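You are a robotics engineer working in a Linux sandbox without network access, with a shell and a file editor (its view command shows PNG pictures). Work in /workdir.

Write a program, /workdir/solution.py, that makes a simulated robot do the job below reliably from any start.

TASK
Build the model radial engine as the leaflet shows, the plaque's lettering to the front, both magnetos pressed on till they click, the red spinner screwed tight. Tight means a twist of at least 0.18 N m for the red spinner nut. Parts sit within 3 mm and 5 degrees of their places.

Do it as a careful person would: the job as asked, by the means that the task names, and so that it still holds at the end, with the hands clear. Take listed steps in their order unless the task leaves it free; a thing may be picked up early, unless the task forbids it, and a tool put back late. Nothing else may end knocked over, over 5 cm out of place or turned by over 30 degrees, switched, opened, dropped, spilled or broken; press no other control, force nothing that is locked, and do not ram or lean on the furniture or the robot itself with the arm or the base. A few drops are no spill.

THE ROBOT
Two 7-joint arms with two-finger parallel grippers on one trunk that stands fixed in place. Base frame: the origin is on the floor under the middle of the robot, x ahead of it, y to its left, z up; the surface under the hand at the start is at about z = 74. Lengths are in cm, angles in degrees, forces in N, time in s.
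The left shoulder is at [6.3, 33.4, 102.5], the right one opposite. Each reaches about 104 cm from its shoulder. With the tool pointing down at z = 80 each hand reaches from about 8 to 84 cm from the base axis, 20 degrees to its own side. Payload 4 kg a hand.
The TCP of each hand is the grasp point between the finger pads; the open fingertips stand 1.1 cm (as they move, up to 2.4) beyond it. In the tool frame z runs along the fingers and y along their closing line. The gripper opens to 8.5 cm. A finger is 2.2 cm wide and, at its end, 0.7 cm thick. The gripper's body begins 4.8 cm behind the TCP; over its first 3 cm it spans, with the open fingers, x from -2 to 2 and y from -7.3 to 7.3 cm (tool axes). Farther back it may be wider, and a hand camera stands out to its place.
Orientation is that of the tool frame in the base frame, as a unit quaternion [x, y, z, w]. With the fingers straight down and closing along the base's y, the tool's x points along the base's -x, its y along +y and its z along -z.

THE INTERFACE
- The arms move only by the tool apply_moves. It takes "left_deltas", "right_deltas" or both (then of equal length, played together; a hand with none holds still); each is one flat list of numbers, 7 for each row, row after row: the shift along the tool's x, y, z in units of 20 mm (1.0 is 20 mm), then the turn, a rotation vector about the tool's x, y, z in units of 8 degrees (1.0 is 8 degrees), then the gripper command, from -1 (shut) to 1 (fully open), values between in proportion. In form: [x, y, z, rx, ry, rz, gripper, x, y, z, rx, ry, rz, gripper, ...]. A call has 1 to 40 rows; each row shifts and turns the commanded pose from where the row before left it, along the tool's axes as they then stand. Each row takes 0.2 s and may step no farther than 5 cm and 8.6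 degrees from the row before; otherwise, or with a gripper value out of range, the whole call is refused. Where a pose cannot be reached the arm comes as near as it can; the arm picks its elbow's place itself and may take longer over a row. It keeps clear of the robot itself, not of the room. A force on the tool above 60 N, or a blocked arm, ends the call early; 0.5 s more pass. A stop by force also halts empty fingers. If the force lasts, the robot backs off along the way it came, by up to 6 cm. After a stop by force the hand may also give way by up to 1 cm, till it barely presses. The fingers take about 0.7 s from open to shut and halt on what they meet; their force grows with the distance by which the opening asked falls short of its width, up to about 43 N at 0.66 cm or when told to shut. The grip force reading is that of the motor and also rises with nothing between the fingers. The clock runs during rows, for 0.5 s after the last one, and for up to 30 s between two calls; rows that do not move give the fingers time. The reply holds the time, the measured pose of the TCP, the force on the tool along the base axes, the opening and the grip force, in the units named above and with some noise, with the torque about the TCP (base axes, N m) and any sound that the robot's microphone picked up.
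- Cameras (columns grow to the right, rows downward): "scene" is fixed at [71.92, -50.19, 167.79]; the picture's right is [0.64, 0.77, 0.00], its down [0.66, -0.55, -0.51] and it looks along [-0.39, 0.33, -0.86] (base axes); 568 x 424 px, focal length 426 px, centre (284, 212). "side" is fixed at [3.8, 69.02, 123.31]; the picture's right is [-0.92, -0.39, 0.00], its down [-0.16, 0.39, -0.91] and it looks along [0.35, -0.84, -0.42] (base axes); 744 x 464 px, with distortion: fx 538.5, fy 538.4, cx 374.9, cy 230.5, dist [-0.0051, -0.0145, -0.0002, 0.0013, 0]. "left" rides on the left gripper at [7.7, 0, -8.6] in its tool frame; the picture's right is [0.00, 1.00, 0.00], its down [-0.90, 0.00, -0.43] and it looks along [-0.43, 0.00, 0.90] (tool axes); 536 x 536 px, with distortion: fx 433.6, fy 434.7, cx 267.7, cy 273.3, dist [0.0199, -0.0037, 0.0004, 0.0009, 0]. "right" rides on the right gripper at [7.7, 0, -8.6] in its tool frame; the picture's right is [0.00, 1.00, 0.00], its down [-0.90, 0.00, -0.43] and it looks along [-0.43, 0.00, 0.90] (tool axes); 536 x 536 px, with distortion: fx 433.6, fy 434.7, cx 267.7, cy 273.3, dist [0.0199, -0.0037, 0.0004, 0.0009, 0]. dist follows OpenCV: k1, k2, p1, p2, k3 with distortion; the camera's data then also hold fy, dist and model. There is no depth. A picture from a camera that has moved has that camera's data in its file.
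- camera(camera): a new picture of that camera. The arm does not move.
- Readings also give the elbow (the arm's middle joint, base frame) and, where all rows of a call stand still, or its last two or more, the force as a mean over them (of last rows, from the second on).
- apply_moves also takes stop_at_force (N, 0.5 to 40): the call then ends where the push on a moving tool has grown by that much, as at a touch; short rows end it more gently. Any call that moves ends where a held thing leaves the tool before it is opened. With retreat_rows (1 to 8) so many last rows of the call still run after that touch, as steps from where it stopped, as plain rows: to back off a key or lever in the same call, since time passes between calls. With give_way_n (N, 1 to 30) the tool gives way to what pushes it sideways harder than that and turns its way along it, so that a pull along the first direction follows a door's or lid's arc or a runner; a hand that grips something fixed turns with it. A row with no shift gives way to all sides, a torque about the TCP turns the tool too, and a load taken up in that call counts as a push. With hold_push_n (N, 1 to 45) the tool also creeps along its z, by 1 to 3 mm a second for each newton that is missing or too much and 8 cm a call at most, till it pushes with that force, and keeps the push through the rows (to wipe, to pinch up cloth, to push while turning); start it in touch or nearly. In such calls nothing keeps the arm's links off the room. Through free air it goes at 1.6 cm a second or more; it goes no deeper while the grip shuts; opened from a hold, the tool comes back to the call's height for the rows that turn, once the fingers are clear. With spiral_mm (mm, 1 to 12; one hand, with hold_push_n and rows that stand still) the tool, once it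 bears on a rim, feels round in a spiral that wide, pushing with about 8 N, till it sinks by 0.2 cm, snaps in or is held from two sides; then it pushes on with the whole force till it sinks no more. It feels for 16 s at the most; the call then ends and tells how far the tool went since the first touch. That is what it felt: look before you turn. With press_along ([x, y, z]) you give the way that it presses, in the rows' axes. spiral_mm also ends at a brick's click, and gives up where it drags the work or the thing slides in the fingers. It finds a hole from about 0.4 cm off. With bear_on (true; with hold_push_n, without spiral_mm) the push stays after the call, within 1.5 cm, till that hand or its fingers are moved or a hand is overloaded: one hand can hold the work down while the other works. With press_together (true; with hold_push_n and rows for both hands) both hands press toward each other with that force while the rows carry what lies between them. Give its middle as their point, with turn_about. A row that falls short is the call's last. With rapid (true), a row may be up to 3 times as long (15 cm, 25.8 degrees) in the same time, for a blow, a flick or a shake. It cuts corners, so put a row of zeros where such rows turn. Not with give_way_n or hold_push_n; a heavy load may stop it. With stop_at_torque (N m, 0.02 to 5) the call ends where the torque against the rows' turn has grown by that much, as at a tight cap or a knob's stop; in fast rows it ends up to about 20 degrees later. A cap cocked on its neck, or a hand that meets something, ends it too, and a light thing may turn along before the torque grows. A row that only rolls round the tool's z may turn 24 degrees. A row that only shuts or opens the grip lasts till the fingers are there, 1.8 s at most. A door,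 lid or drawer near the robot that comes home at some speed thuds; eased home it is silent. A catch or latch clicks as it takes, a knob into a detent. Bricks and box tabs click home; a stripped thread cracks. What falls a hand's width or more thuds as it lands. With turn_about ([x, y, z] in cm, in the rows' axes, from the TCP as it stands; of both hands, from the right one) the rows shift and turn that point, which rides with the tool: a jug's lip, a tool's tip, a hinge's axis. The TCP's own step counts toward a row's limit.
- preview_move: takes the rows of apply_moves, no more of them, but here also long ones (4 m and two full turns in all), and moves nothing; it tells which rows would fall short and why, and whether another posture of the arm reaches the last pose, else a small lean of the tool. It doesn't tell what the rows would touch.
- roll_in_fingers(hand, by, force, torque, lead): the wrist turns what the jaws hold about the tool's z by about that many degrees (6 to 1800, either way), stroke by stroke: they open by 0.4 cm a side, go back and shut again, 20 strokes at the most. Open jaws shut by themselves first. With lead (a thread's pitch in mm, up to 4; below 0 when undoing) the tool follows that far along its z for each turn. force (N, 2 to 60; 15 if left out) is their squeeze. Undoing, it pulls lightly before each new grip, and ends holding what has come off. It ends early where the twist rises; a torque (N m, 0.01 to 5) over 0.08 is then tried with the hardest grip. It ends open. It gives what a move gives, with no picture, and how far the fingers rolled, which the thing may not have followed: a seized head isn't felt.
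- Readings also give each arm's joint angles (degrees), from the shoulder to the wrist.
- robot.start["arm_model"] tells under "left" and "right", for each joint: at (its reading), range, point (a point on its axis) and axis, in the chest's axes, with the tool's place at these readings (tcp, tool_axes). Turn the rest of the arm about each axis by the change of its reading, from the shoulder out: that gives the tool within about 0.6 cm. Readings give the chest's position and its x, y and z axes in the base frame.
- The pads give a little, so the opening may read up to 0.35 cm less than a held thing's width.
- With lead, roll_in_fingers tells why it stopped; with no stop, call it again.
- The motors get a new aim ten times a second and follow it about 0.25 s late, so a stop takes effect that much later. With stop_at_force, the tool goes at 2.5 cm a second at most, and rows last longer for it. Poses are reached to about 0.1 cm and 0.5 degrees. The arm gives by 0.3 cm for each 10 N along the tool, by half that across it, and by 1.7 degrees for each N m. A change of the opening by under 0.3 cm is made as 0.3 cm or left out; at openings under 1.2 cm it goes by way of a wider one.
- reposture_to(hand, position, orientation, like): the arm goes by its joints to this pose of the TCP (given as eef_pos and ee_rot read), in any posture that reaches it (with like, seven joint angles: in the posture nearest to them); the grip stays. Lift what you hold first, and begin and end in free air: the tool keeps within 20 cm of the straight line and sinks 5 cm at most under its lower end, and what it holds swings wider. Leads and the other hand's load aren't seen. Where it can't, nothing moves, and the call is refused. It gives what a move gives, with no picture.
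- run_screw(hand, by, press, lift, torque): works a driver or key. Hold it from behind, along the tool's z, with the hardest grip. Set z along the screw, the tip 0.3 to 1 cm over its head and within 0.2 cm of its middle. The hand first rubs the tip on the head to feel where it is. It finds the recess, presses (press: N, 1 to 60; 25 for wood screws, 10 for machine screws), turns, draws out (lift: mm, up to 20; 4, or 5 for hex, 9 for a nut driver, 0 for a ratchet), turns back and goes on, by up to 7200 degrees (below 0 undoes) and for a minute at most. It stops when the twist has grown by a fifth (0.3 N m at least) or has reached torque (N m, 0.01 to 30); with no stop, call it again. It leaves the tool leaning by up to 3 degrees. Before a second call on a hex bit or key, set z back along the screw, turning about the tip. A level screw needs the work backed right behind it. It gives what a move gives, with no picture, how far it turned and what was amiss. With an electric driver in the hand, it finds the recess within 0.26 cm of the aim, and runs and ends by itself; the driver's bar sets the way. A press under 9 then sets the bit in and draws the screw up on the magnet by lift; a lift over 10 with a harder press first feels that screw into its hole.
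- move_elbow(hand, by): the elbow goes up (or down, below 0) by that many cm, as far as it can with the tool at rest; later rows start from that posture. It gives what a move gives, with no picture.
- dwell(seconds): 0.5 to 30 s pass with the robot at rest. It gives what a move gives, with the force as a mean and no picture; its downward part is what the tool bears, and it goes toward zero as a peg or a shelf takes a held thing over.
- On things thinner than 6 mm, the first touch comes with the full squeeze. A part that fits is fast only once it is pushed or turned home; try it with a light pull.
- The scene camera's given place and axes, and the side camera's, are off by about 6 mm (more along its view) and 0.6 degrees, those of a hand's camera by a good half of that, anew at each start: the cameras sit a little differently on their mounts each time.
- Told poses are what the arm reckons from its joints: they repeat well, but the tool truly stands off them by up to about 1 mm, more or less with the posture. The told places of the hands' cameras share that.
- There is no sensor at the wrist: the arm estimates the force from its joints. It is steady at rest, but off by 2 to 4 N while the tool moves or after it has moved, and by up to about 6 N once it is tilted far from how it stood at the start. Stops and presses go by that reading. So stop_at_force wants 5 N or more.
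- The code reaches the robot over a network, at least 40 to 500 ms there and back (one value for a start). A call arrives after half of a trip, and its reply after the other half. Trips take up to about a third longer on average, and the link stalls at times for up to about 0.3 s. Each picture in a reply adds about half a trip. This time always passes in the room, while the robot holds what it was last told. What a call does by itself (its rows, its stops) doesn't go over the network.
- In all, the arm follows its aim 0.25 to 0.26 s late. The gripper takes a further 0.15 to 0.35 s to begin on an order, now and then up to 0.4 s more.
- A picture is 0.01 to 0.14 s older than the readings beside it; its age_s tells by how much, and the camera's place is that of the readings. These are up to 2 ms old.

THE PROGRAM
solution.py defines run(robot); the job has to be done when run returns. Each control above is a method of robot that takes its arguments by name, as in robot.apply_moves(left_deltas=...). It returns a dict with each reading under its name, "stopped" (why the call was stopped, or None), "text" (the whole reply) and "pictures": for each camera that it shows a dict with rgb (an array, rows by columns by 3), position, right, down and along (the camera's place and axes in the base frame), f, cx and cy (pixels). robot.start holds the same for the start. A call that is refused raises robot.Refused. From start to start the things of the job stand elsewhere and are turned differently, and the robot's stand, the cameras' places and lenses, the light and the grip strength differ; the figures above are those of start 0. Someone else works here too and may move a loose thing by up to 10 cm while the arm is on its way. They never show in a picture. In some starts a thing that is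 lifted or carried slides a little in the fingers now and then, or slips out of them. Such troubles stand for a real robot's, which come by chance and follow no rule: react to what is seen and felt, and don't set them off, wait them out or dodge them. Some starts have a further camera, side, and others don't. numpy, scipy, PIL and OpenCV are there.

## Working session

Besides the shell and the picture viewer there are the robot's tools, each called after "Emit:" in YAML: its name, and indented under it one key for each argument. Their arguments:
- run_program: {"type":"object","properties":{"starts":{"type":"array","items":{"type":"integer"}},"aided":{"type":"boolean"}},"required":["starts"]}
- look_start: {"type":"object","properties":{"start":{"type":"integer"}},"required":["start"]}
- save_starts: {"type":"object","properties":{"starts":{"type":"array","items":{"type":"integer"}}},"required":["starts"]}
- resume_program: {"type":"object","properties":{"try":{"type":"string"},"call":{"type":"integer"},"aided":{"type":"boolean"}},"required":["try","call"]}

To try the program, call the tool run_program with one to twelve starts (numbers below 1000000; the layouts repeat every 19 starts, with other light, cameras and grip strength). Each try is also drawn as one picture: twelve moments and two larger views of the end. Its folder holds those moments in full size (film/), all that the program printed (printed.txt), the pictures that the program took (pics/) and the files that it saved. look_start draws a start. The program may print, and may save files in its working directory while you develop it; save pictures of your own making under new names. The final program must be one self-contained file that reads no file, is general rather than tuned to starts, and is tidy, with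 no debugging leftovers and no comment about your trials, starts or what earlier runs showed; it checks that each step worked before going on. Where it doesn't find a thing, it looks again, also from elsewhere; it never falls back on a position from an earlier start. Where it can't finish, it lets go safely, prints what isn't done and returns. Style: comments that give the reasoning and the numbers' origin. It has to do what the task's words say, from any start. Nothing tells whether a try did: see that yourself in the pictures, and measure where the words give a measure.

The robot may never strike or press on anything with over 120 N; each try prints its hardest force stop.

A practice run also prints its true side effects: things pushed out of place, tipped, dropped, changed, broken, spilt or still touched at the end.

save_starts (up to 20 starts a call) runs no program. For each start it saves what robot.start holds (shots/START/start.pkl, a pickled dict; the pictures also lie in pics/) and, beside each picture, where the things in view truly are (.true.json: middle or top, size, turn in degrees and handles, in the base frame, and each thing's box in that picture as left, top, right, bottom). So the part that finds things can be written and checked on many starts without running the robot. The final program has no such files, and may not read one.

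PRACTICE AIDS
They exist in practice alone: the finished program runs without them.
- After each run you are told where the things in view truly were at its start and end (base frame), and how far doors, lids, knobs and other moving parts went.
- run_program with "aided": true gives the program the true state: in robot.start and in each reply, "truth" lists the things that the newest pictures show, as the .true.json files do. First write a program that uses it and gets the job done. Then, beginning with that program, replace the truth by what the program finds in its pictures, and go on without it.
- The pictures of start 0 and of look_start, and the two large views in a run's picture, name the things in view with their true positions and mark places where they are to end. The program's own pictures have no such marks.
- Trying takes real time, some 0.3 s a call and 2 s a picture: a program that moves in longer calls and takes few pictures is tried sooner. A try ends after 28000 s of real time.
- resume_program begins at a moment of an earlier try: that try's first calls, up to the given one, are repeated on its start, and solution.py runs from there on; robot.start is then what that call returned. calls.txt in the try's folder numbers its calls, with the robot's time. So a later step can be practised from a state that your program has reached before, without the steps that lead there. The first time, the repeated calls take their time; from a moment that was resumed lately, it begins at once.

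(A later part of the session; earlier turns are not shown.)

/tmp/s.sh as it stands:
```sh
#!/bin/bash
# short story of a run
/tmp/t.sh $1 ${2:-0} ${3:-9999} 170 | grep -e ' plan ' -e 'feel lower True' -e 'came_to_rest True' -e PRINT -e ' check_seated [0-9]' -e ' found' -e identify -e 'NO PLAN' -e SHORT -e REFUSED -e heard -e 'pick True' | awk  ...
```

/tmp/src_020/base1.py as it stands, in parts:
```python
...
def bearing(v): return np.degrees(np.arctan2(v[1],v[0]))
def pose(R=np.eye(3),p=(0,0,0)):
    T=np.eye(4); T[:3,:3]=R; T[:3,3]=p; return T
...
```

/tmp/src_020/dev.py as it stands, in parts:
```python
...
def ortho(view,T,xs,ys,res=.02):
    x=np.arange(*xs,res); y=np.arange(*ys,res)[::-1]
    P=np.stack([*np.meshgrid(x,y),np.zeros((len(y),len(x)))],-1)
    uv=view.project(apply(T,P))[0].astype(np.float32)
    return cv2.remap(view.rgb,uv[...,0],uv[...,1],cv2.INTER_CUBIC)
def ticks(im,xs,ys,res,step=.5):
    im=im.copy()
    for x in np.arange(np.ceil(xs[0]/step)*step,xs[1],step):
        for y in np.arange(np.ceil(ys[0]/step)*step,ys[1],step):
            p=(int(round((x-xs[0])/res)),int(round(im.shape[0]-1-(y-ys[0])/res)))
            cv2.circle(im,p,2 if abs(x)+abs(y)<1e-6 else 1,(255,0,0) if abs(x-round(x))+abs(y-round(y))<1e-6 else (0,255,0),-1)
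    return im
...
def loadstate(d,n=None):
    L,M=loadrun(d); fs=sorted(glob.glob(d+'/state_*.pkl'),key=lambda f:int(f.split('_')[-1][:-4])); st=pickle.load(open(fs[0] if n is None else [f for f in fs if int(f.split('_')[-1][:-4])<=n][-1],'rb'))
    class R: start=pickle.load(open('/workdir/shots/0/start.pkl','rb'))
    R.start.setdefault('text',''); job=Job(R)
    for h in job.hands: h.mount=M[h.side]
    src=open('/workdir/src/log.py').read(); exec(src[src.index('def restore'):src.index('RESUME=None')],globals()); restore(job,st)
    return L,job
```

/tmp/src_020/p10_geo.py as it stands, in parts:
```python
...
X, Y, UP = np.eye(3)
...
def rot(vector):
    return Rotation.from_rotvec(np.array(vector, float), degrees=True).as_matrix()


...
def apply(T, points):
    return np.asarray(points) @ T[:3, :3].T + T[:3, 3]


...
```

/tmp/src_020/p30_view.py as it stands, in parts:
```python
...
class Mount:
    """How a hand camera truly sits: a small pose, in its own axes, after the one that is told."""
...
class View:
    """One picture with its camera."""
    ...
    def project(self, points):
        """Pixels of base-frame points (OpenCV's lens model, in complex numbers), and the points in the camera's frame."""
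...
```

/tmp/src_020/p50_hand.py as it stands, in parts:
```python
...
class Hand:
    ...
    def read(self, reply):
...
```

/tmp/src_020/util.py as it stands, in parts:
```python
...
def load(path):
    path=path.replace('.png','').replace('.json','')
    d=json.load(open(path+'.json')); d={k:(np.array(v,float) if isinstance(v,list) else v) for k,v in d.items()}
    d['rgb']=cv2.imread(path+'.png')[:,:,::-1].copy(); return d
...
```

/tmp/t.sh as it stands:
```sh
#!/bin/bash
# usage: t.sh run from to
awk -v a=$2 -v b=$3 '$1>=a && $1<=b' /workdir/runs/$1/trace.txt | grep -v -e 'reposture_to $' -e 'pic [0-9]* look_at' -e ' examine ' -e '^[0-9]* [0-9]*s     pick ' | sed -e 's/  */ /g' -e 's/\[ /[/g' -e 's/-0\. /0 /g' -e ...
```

```bash
cd /workdir; /tmp/t.sh 020_start73 430 500 130 | grep -v -e ' best ' -e 'pic ' -e '< stopped'; /tmp/t.sh 020_start73 725 770 130 | grep -v -e ' best ' -e 'pic ' -e '< stopped'
```

```text
434 slid [-0.07 0.02 -0.04] [-0.19 6.38 1.02]
434 fitted 0.64/487 [-0.05 0.04 0 0 0 0.08]
437 slid [-0.01 -0.01 0 ] [0 0 -0.]
437 fitted 0.60/684 [0 0 -0.01 0 0 -0.22]
438 feel lower False left [-0.05 0.03 0.03] F [0. 0.9 -0.2] gap 7.04
439 feel lower True left [-0.09 0.01 0.88] F [-1. -0.2 -0.2] gap 7.04
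441 slid [0 0 -0.] [0 0 -0.]
441 fitted 0.63/682 [0. 0 0. 0 0 0.07]
442 feel lower False left [-0.04 -0.02 -0.06] F [0. 0.9 -0.1] gap 7.04
443 feel lower True left [-0.06 -0.03 0.88] F [0.1 1.2 -0.9] gap 7.04
445 slid [0 0 -0.] [0 0 -0.]
445 fitted 0.64/681 [0 0 0 0 0 0.02]
446 feel lower False left [-0.01 -0.02 -0.04] F [0. 2.1 -0.9] gap 7.04
447 feel lower True left [-0.01 -0.01 1. ] F [-1. 1.5 0.9] gap 7.04
449 slid [0 0 0.] [0 0 -0.]
449 fitted 0.62/688 [0 0 0 0 0 -0.07]
450 feel lower False left [-0.06 0.03 -0.01] F [0.3 0.7 1. ] gap 7.04
451 feel lower False left [0.04 0.03 0.02] F [-0.1 2.2 -0.2] gap 7.04
452 feel came_to_rest True left [0.05 0.03 0.71] F [-0.4 2. -0.1] gap 7.04
453 feel came_to_rest True left [0.06 0.04 1.83] F [-1.9 0.1 -0.9] gap 7.04
455 feel came_to_rest True left [0.03 0.02 0.82] F [-0.5 0.3 0.3] gap 7.04
456 feel came_to_rest True left [0.03 0.02 2.02] F [0. -0.3 0.2] gap 7.04
458 feel came_to_rest True left [0.08 0.04 0.9 ] F [-1.4 2.2 0.9] gap 7.04
459 feel came_to_rest True left [0.08 0.04 2.1 ] F [-1.1 2. 0.8] gap 7.04
461 feel came_to_rest True left [0.02 0 0.95] F [0.4 2.3 0.8] gap 7.04
462 feel came_to_rest True left [0.02 0 2.15] F [0.1 1.3 0.1] gap 7.04
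464 feel came_to_rest True left [0.05 0.02 0.97] F [1.3 1.3 0.8] gap 7.04
465 feel came_to_rest True left [0.05 0.01 2.15] F [1.2 1.1 0.6] gap 7.04
467 feel came_to_rest True left [0.02 0.02 0.94] F [0.8 1.9 1.5] gap 7.04
468 feel came_to_rest True left [0.02 0.02 2.14] F [1.1 1.8 1.1] gap 7.04
470 feel came_to_rest True left [0.05 0.01 0.94] F [1.5 3.8 1.6] gap 7.04
471 feel came_to_rest True left [0.05 0 2.14] F [2.5 4.2 0.9] gap 7.04
471 PRINT front cover: it does not go over the studs
472 feel recover False left [-0.18 -0.13 -0.04] F [0.1 1.6 -2.4] gap 7.04
477 slid [0 0 0.01] [0 0 -0.]
478 feel set_down True left [0.03 -0.04 0.16] F [-0.2 1. 1.8] gap 7.04
483 fitted 0.65/484 [-0.01 0 0 0 0 0.2 ]
483 STEP front cover real 2643 wait 1902
483 plan front cover [31.03 6.96 76.36] tilt 0 right c1.7 w7.2 lean 29>29 held [-0.58 0 2.06] seat [0. 0.]
488 identify 0.74/637 [-0.02 0.07 -0.13] tilt 0 h -0.08
488 plan front cover [31.01 7.03 76.24] tilt 0 right c1.7 w7.2 lean 29>29 held [-0.58 0 2.06] seat [0. 0.]
494 feel pick False left [0. 0.05 0.05] F [0.4 1.2 0.2] gap 8.05
499 slid [0. 0.03 0.11] [0. 0 -0.]
499 fitted 0.62/550 [0.04 0.02 0 0 0 0.01]
725 slid [0. 0.02 0.05] [0. 0 -0.]
725 fitted 0.41/531 [-0.03 0.02 -0.02 0 0 0.01]
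728 slid [0. 0.02 0.03] [0. 0 -0.]
728 fitted 0.42/1004 [0.02 0.01 0 0 0 -0.03]
729 feel lower False left [0.04 0.07 0 ] F [-1.6 0.9 -0.5] gap 2.76
730 feel lower True left [-0.03 0.04 0.88] F [-0.1 0.1 1.1] gap 2.76
732 feel lower False left [0.03 0.08 -0.02] F [-0.3 1.2 -0.6] gap 2.76
733 feel lower True left [0.05 0 0.46] F [-0.1 1.1 0.2] gap 2.71
734 < roll_in_fingers fingers rolled: 840.0 | strokes: 6
735 screw 0.32/88 [-0.01 -0.03 -0.28 0 0 0 ]
735 measured 0.08/174 [0. -0.01 0 0 0 3.99]
741 measured 0.32/369 [0.02 0.03 0.02 0 0 55.26]
741 twist -34.7
745 closed 2.37 [1.1 0.7 -1.3]
749 closed 2.32 [0. 0.9 1.2]
752 fitted 0.42/394 [-0.02 0.01 0 0 0 0.1 ]
756 < roll_in_fingers fingers rolled: 840.0 | strokes: 6
757 screw 0.34/87 [-0.01 -0.02 -0.43 0 0 0 ]
757 measured 0.33/170 [0.04 -0.01 0 0. 0 7.69]
757 twist -0.3
759 < roll_in_fingers fingers rolled: 480.0 | strokes: 5 | stopped: the twist at the wrist rose to the torque asked for
760 screw 0.39/85 [0.01 -0.02 -0.05 0 0. 0 ]
760 measured 0.27/162 [0.03 0 0.01 0 0 7.51]
760 twist -0.5
761 PRINT The engine is built.
762 END real 4348 wait 3569 {'apply_moves': 2510, 'reposture_to': 114, 'camera': 378, 'roll_in_fingers': 565} 193
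```

```bash
cd /workdir; cat /sys/fs/cgroup/memory.max /sys/fs/cgroup/memory.peak /sys/fs/cgroup/memory.events 2>&1 | tr '\n' ' '; free -m; /tmp/t.sh 020_start73 130 146 130 | grep -e check_seated -e 'True'; echo; /tmp/s.sh 020_start67 300 500 150 | awk '!/PRINT/'; /tmp/t.sh 020_start85 528 560 130 | grep -v -e 'pic '
```

```text
cat: /sys/fs/cgroup/memory.max: No such file or directory cat: /sys/fs/cgroup/memory.peak: No such file or directory cat: /sys/fs/cgroup/memory.events: No such file or directory                total        used        free      shared  buff/cache   available
Mem:            3984         298        3755          13         111        3686
Swap:              0           0           0
133 feel lower True left [0.01 0.03 0.17] F [-0.6 -0.2 2.3] gap 5.59
134 feel came_to_rest True left [0.03 0.05 0.77] F [-0.7 0.4 1.6] gap 5.59
143 check_seated 0.53/302 [-0.03 -0.01 -0.05 -0.03 -0.15 -0.05]
143 check_seated 0.57/303 [0.12 -0.04 0.02 -0.4 -3.8 -0.28]

307 found cylinder 0.30 0.16
313 plan cylinder [63.21 27.63 75.24] tilt 91 left c9.1 w6.0 lean -25>65 held [-0.27 -3. 1.52] RELAY cylinder [33. 1. 75.36] tilt 0
318 pick  [0. -0.01 1.47]
329 plan cylinder [63.21 27.64 75.2 ] tilt 90 left c9.8 w6.0 lean -24>65 held [-0.27 -3. 1.52] RELAY cylinder [33. 1. 75.36] tilt 0
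335 pick  [0.07 0.01 1.07]
346 plan cylinder [63.25 27.63 75.2 ] tilt 91 left c10.7 w6.0 lean -25>65 held [-0.27 -3. 1.52] RELAY cylinder [33. 1. 75.36] tilt 0
352 pick  [0.03 0 1.41]
363 plan cylinder [63.24 27.62 75.26] tilt 90 left c11.3 w6.0 lean -24>65 held [-0.27 -3. 1.37] RELAY cylinder [33. 1. 75.36] tilt 0
369 pick  [0 0.04 0.56]
380 plan cylinder [63.21 27.63 75.25] tilt 90 left c12.2 w6.0 lean -24>65 held [-0.27 -3. 1.52] RELAY cylinder [33. 1. 75.36] tilt 0
386 pick  [0.18 -0.03 0.61]
397 plan cylinder [63.2 27.63 75.25] tilt 90 left c12.8 w6.0 lean -24>65 held [-0.27 -3. 1.37] RELAY cylinder [33. 16. 75.36] tilt 0
403 pick  [0.05 -0.02 0.63]
414 plan cylinder [63.23 27.62 75.26] tilt 90 left c13.7 w6.0 lean -24>65 held [-0.27 -3. 1.37] RELAY cylinder [33. 16. 75.36] tilt 0
420 pick  [0.3 -0.02 0.38]
431 plan cylinder [63.24 27.64 75.2 ] tilt 91 left c14.7 w6.0 lean -25>65 held [-0.27 -3. 1.52] RELAY cylinder [33. 1. 75.36] tilt 0
437 pick  [0.21 0.04 0.98]
448 plan cylinder [63.21 27.64 75.23] tilt 90 left c15.4 w6.0 lean -24>65 held [-0.27 -3. 1.52] RELAY cylinder [33. 1. 75.36] tilt 0
454 pick  [-0.05 -0.04 0.53]
465 plan cylinder [63.21 27.63 75.27] tilt 90 left c16.2 w6.0 lean -24>65 held [-0.27 -3. 1.52] RELAY cylinder [33. 1. 75.36] tilt 0
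471 pick  [0.11 -0.03 0.16]
487 plan cylinder [33.04 1.07 75.45] tilt 0 right c1.7 w2.3 lean 11>11 held [2.05 0 2.05] seat [-3.12 0 ]
528 check_seated 0.94/122 [0.02 0.05 0 -0.07 -0.12 0.01]
528 STEP hub plate real 2985 wait 2198
528 plan hub plate [50.74 -18.52 74.82] tilt 21 right c1.2 w2.8 lean -15>6 held [-0.05 0 2.45] seat [0. 0.]
533 identify 0.44/298 [0.05 0 0.03] tilt 10 h 0.19
533 plan hub plate [50.78 -18.52 74.85] tilt 10 right c1.2 w2.8 lean 16>6 held [-0.05 0 2.45] seat [0. 0.]
539 feel pick False left [0.07 -0.04 -0.01] F [-1.3 -0.4 0.8] gap 3.6
543 best 0.26/115 [-0.05 -0.01 0.39 -0.01 0.01 -0.01]
543 best 0.39/107 [0.39 -0.01 0.1 0 35.31 0 ]
543 slid [0.03 -0.01 0.03] [0. 10.27 0 ]
543 fitted 0.51/393 [-0.05 -0.02 -0.01 0 0 -0.14]
546 best 0.43/107 [0.02 0 0.4 -0.01 0.01 0 ]
546 best 0.35/106 [0.33 0 0.03 0.04 25.84 -0.01]
546 slid [0 0 -0.] [0. 0 -0.]
546 fitted 0.49/830 [0. -0.01 -0.02 0 0 0.09]
546 PRINT hub plate: it has swung in the fingers
547 feel recover False left [-0.04 0 0.01] F [-0.6 0.6 -0.2] gap 2.76
552 best 0.52/107 [0.03 0 0.4 0 0.01 0 ]
552 best 0.42/105 [0.33 0 0.03 0.03 25.71 0 ]
552 slid [0 0 -0.] [0. 0 -0.]
553 feel set_down False left [-0.02 -0.04 0.14] F [-1.7 -0.8 0.7] gap 2.76
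557 fitted 0.53/287 [0.04 0.05 0.01 0 0 -0.01]
557 STEP hub plate real 3096 wait 2307
557 plan hub plate [47.47 -6.55 74.44] tilt 0 right c1.2 w2.8 lean 0>0 held [0. 0 2.45] seat [0. 0.]
```

```bash
cd /workdir; dmesg 2>/dev/null | tail -3; cat > /tmp/a.py <<'E'
exec(open('/workdir/src/dev.py').read())
L,job=loadstate('/workdir/runs/020_start67',313); b=job.bench
print(b.front,[(t.T[:2,3],bearing(t.T[:3,0])) for t in b.boards],[t.T[:2,3] for t in b.fixtures])
ls=[l for l in L if 308<=l['n']<=318 or 325<=l['n']<=329]; print([(l['n'],l['tag']) for l in ls])
ims=[l['view'].rgb for l in ls][:5]
ims.append(cv2.resize(cv2.imread('/workdir/runs/020_start67/pics/000_scene.png')[:,:,::-1],(536,536)))
cv2.imwrite('/workdir/v/a.png',np.vstack([np.hstack(ims[:3]),np.hstack(ims[-3:])])[:,:,::-1])
E
OMP_NUM_THREADS=1 python3 /tmp/a.py; /tmp/t.sh 020_start67 313 475 150 | grep 'feel pick'
```

```text
25.0 [(array([ 44.863, -17.053]), np.float64(-0.04620364336309016)), (array([44.836, 34.002]), np.float64(-0.08298311709891774))] [array([73.49 , 64.014]), array([52.658, 29.511])]
[(311, 'look_at/examine'), (313, 'look_at/examine'), (317, 'pick/step'), (327, 'look_at/examine'), (329, 'look_at/examine')]
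318 feel pick True left [0. -0.01 1.47] F [1.1 3.5 -0.2] gap 6.84
335 feel pick True left [0.07 0.01 1.07] F [-1.4 2.9 -1.1] gap 6.84
352 feel pick True left [0.03 0 1.41] F [-0.4 1.3 -0.4] gap 6.84
369 feel pick True left [0 0.04 0.56] F [1.1 2.9 -0.5] gap 6.84
386 feel pick True left [0.18 -0.03 0.61] F [0.4 2.3 2. ] gap 6.84
403 feel pick True left [0.05 -0.02 0.63] F [-1.6 3.3 -0.4] gap 6.8
420 feel pick True left [0.3 -0.02 0.38] F [-0.1 4.8 -1. ] gap 6.84
437 feel pick True left [0.21 0.04 0.98] F [-2. 3.8 0.5] gap 6.84
454 feel pick True left [-0.05 -0.04 0.53] F [0.1 2.5 0.4] gap 6.84
471 feel pick True left [0.11 -0.03 0.16] F [1.5 3.2 0.6] gap 6.8
```

View /workdir/v/a.png

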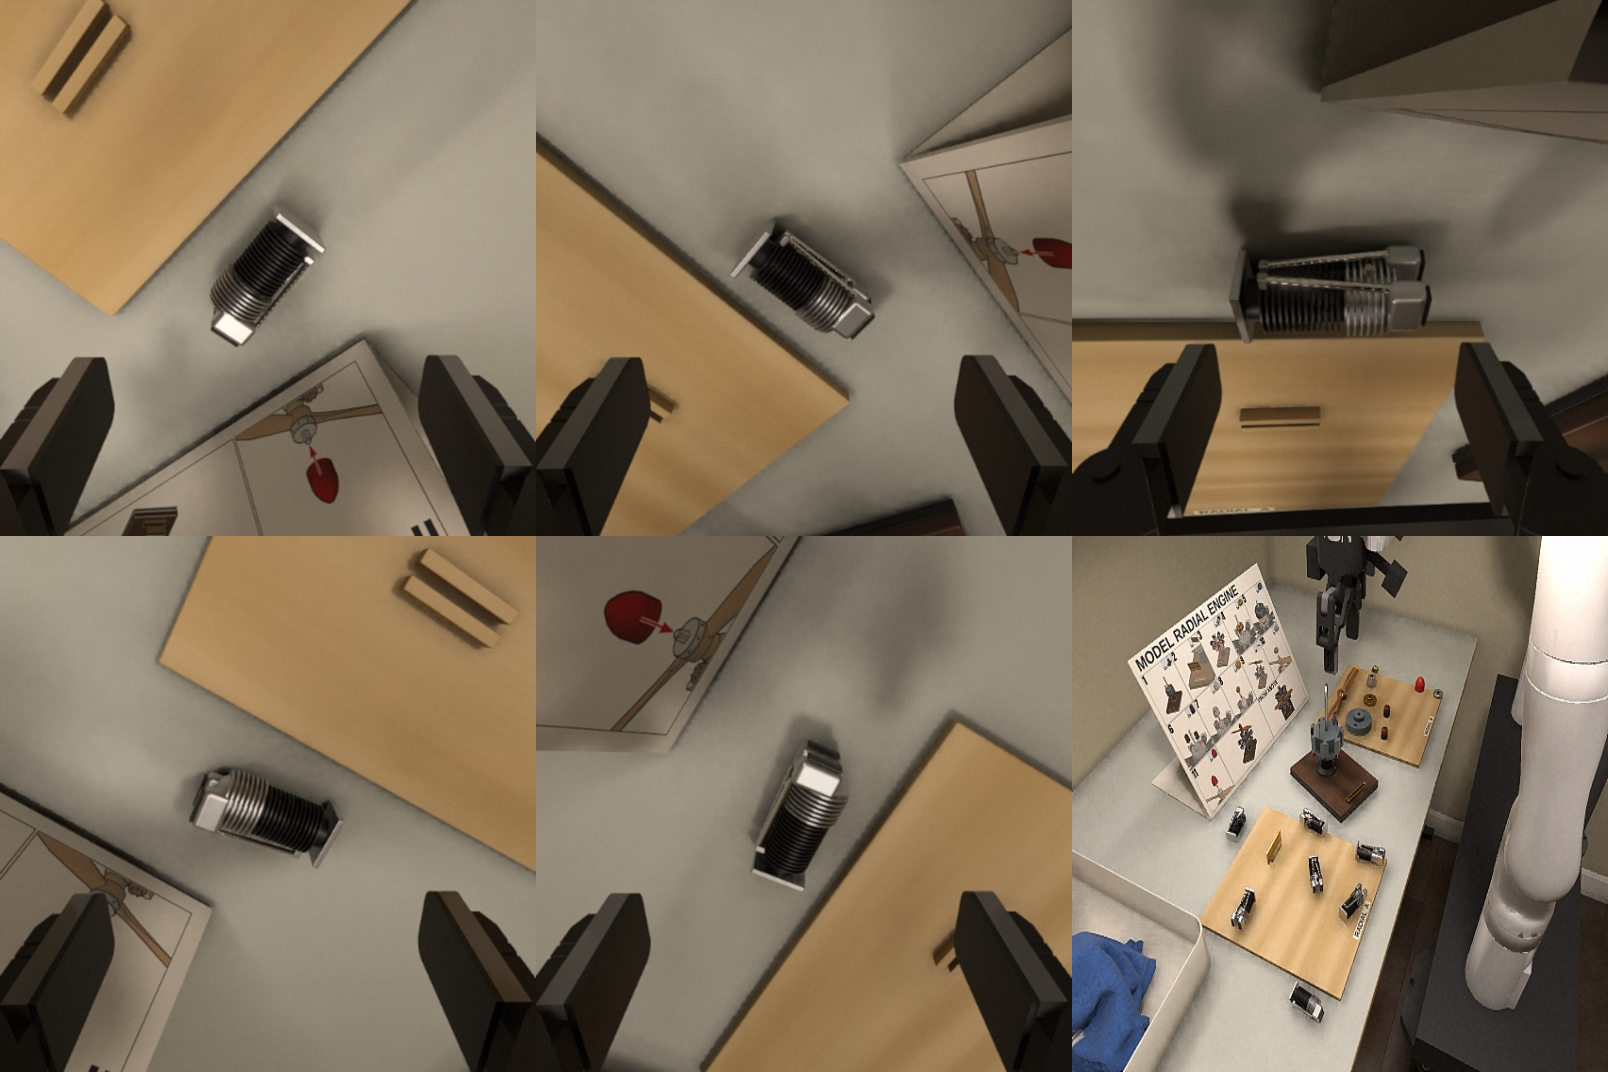

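```bash
cd /workdir; cat src/util.py | head -31; cat > /tmp/a.py <<'E'
exec(open('/workdir/src/dev.py').read())
L,job=loadstate('/workdir/runs/020_start67',313); b=job.bench
ims=[L[k]['view'].rgb for k in (2,6,1,5)]
im=cv2.imread('/workdir/runs/020_start67/pics/000_scene.png')[:,:,::-1]; print(im.shape)
c=np.zeros((536,1072,3),np.uint8); c[:im.shape[0],:im.shape[1]]=im[:536,:1072]
cv2.imwrite('/workdir/v/a.png',np.vstack([np.hstack(ims[:2]),c])[:,:,::-1])
E
OMP_NUM_THREADS=1 python3 /tmp/a.py
```

```text
import numpy as np, cv2, json, glob, pickle
def load(path):
    path=path.replace('.png','').replace('.json','')
    d=json.load(open(path+'.json')); d={k:(np.array(v,float) if isinstance(v,list) else v) for k,v in d.items()}
    d['rgb']=cv2.imread(path+'.png')[:,:,::-1].copy(); return d
def K(p): return np.array([[p['f'],0,p['cx']],[0,p.get('fy',p['f']),p['cy']],[0,0,1.]])
def Rc(p): return np.c_[p['right'],p['down'],p['along']]
def ray(p,uv):
    uv=np.array(uv,float).reshape(-1,1,2)
    n=cv2.undistortPoints(uv,K(p),np.array(p.get('dist',np.zeros(5)),float)).reshape(-1,2)
    return np.c_[n,np.ones(len(n))]@Rc(p).T
def onz(p,uv,z):
    r=ray(p,uv); return p['position']+r*((z-p['position'][2])/r[:,2:3])
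def proj(p,X):
    X=np.array(X,float).reshape(-1,3); c=(X-p['position'])@Rc(p)
    return cv2.projectPoints(c,np.zeros(3),np.zeros(3),K(p),np.array(p.get('dist',np.zeros(5)),float))[0].reshape(-1,2)
def tri(obs):
    A=np.zeros((3,3));b=np.zeros(3)
    for p,uv in obs:
        r=ray(p,uv)[0]; r/=np.linalg.norm(r); M=np.eye(3)-np.outer(r,r); A+=M; b+=M@p['position']
    return np.linalg.solve(A,b)
def sheet(ims,n,path,scale=1,labels=None):
    ims=[cv2.resize(i,None,fx=scale,fy=scale,interpolation=cv2.INTER_CUBIC if scale>1 else cv2.INTER_AREA) if scale!=1 else i.copy() for i in ims]
    h=max(i.shape[0] for i in ims); w=max(i.shape[1] for i in ims)
    out=np.zeros((h*((len(ims)+n-1)//n),w*n,3),np.uint8)
    for k,i in enumerate(ims):
        if i.ndim==2: i=np.dstack([i]*3)
        i=np.ascontiguousarray(i)
        if labels is not None: cv2.putText(i,str(labels[k]),(3,14),0,.45,(255,255,0),1)
        out[k//n*h:k//n*h+i.shape[0],k%n*w:k%n*w+i.shape[1]]=i
    cv2.imwrite(path,out[:,:,::-1])
(424, 568, 3)
```

View /workdir/v/a.png

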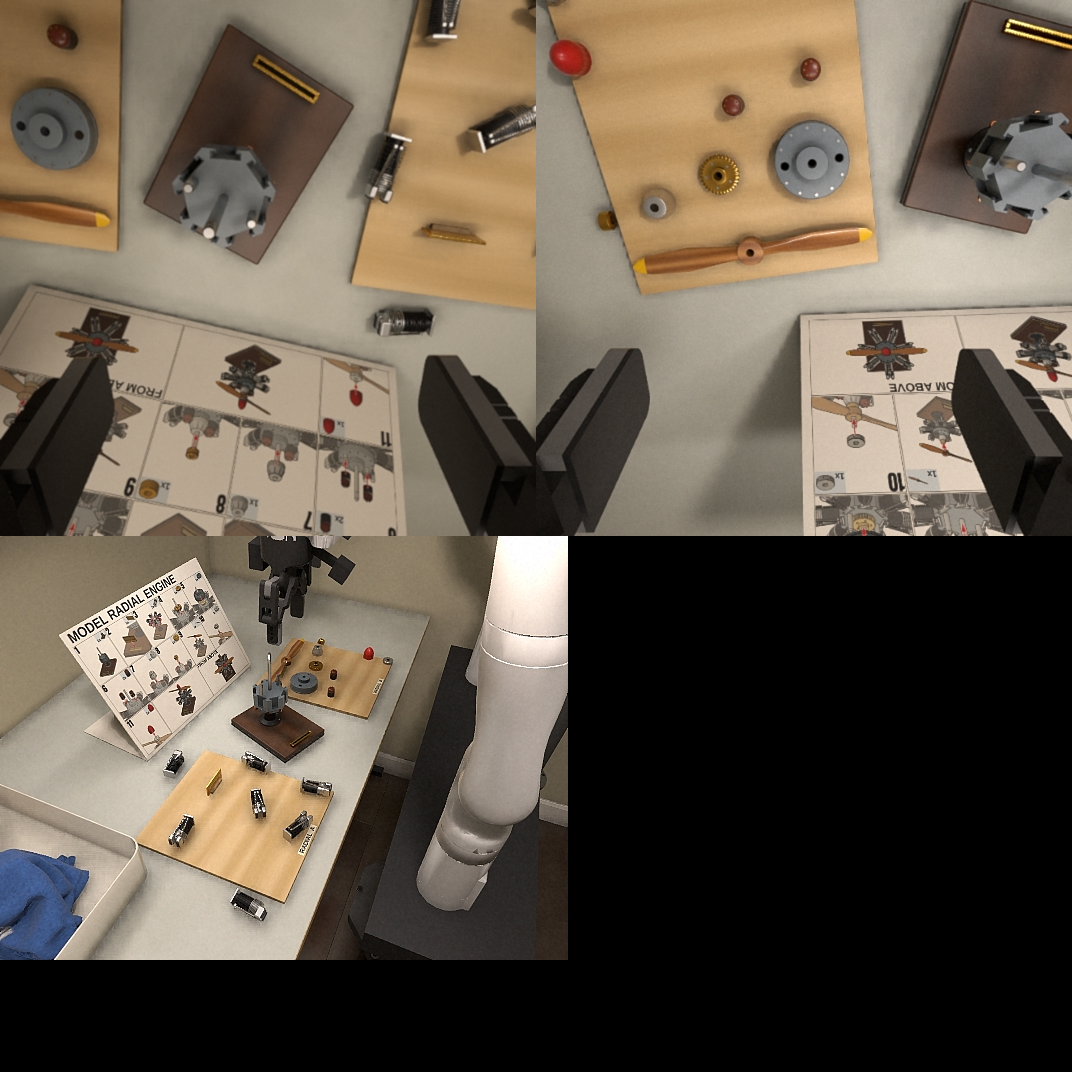

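```bash
cd /workdir; cat > /tmp/a.py <<'E'
exec(open('/workdir/src/dev.py').read())
L,job=loadstate('/workdir/runs/020_start67',313); b=job.bench
sc=View(load('/workdir/runs/020_start67/pics/000_scene.png'),Mount()); v2,v6=L[2]['view'],L[6]['view']
def frame(p): return pose([p[0],p[1],74+p[6]],rot(UP*p[2])@rot(Y*p[3]))
def res(p):
    F=frame(p); w,h=p[4:6]; P=lambda y,z:apply(F,np.array([0,y*w/2,z*h]))
    return np.r_[v2.project(P(-1,0))[0]-[33,286],v2.project(P(1,0))[0]-[395,364],v6.project(P(-1,0))[0]-[265,314],
      v2.project(P(1,p[7]))[0]-[407,535],v6.project(P(-1,p[8]))[0]-[265,535],
      .5*np.concatenate([sc.project(P(*a))[0]-u-p[9:11] for a,u in (((1,0),(147,222)),((-1,0),(250,128)),((1,1),(59,102)),((-1,1),(193,21)))]),(p[6]-.1)*10]
r=least_squares(res,[65,10,0,25,40,30,0,.5,.5,0,0]); print(r.x,r.fun.round(1))
F=frame(r.x)@pose(R=np.c_[-Y,UP,-X]); xs,ys=(-22,22),(-2,22)
ims=[ticks(ortho(v,F,xs,ys,.055),xs,ys,.055,2) for v in (v2,v6)]
cv2.imwrite('/workdir/v/a.png',np.hstack(ims)[:,:,::-1])
E
OMP_NUM_THREADS=1 python3 /tmp/a.py
```

```text
[67.411  7.626 -5.98  29.192 42.168 29.403  0.049  0.594  0.732  0.573  2.216] [-1.3 -1.4 -0.9  1.  -1.3  0.3  0.3 -0.   2.4 -0.   0.1  1.2 -0.1 -1.3 -0.4  0.3  0.5 -0.2 -0.5]
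```

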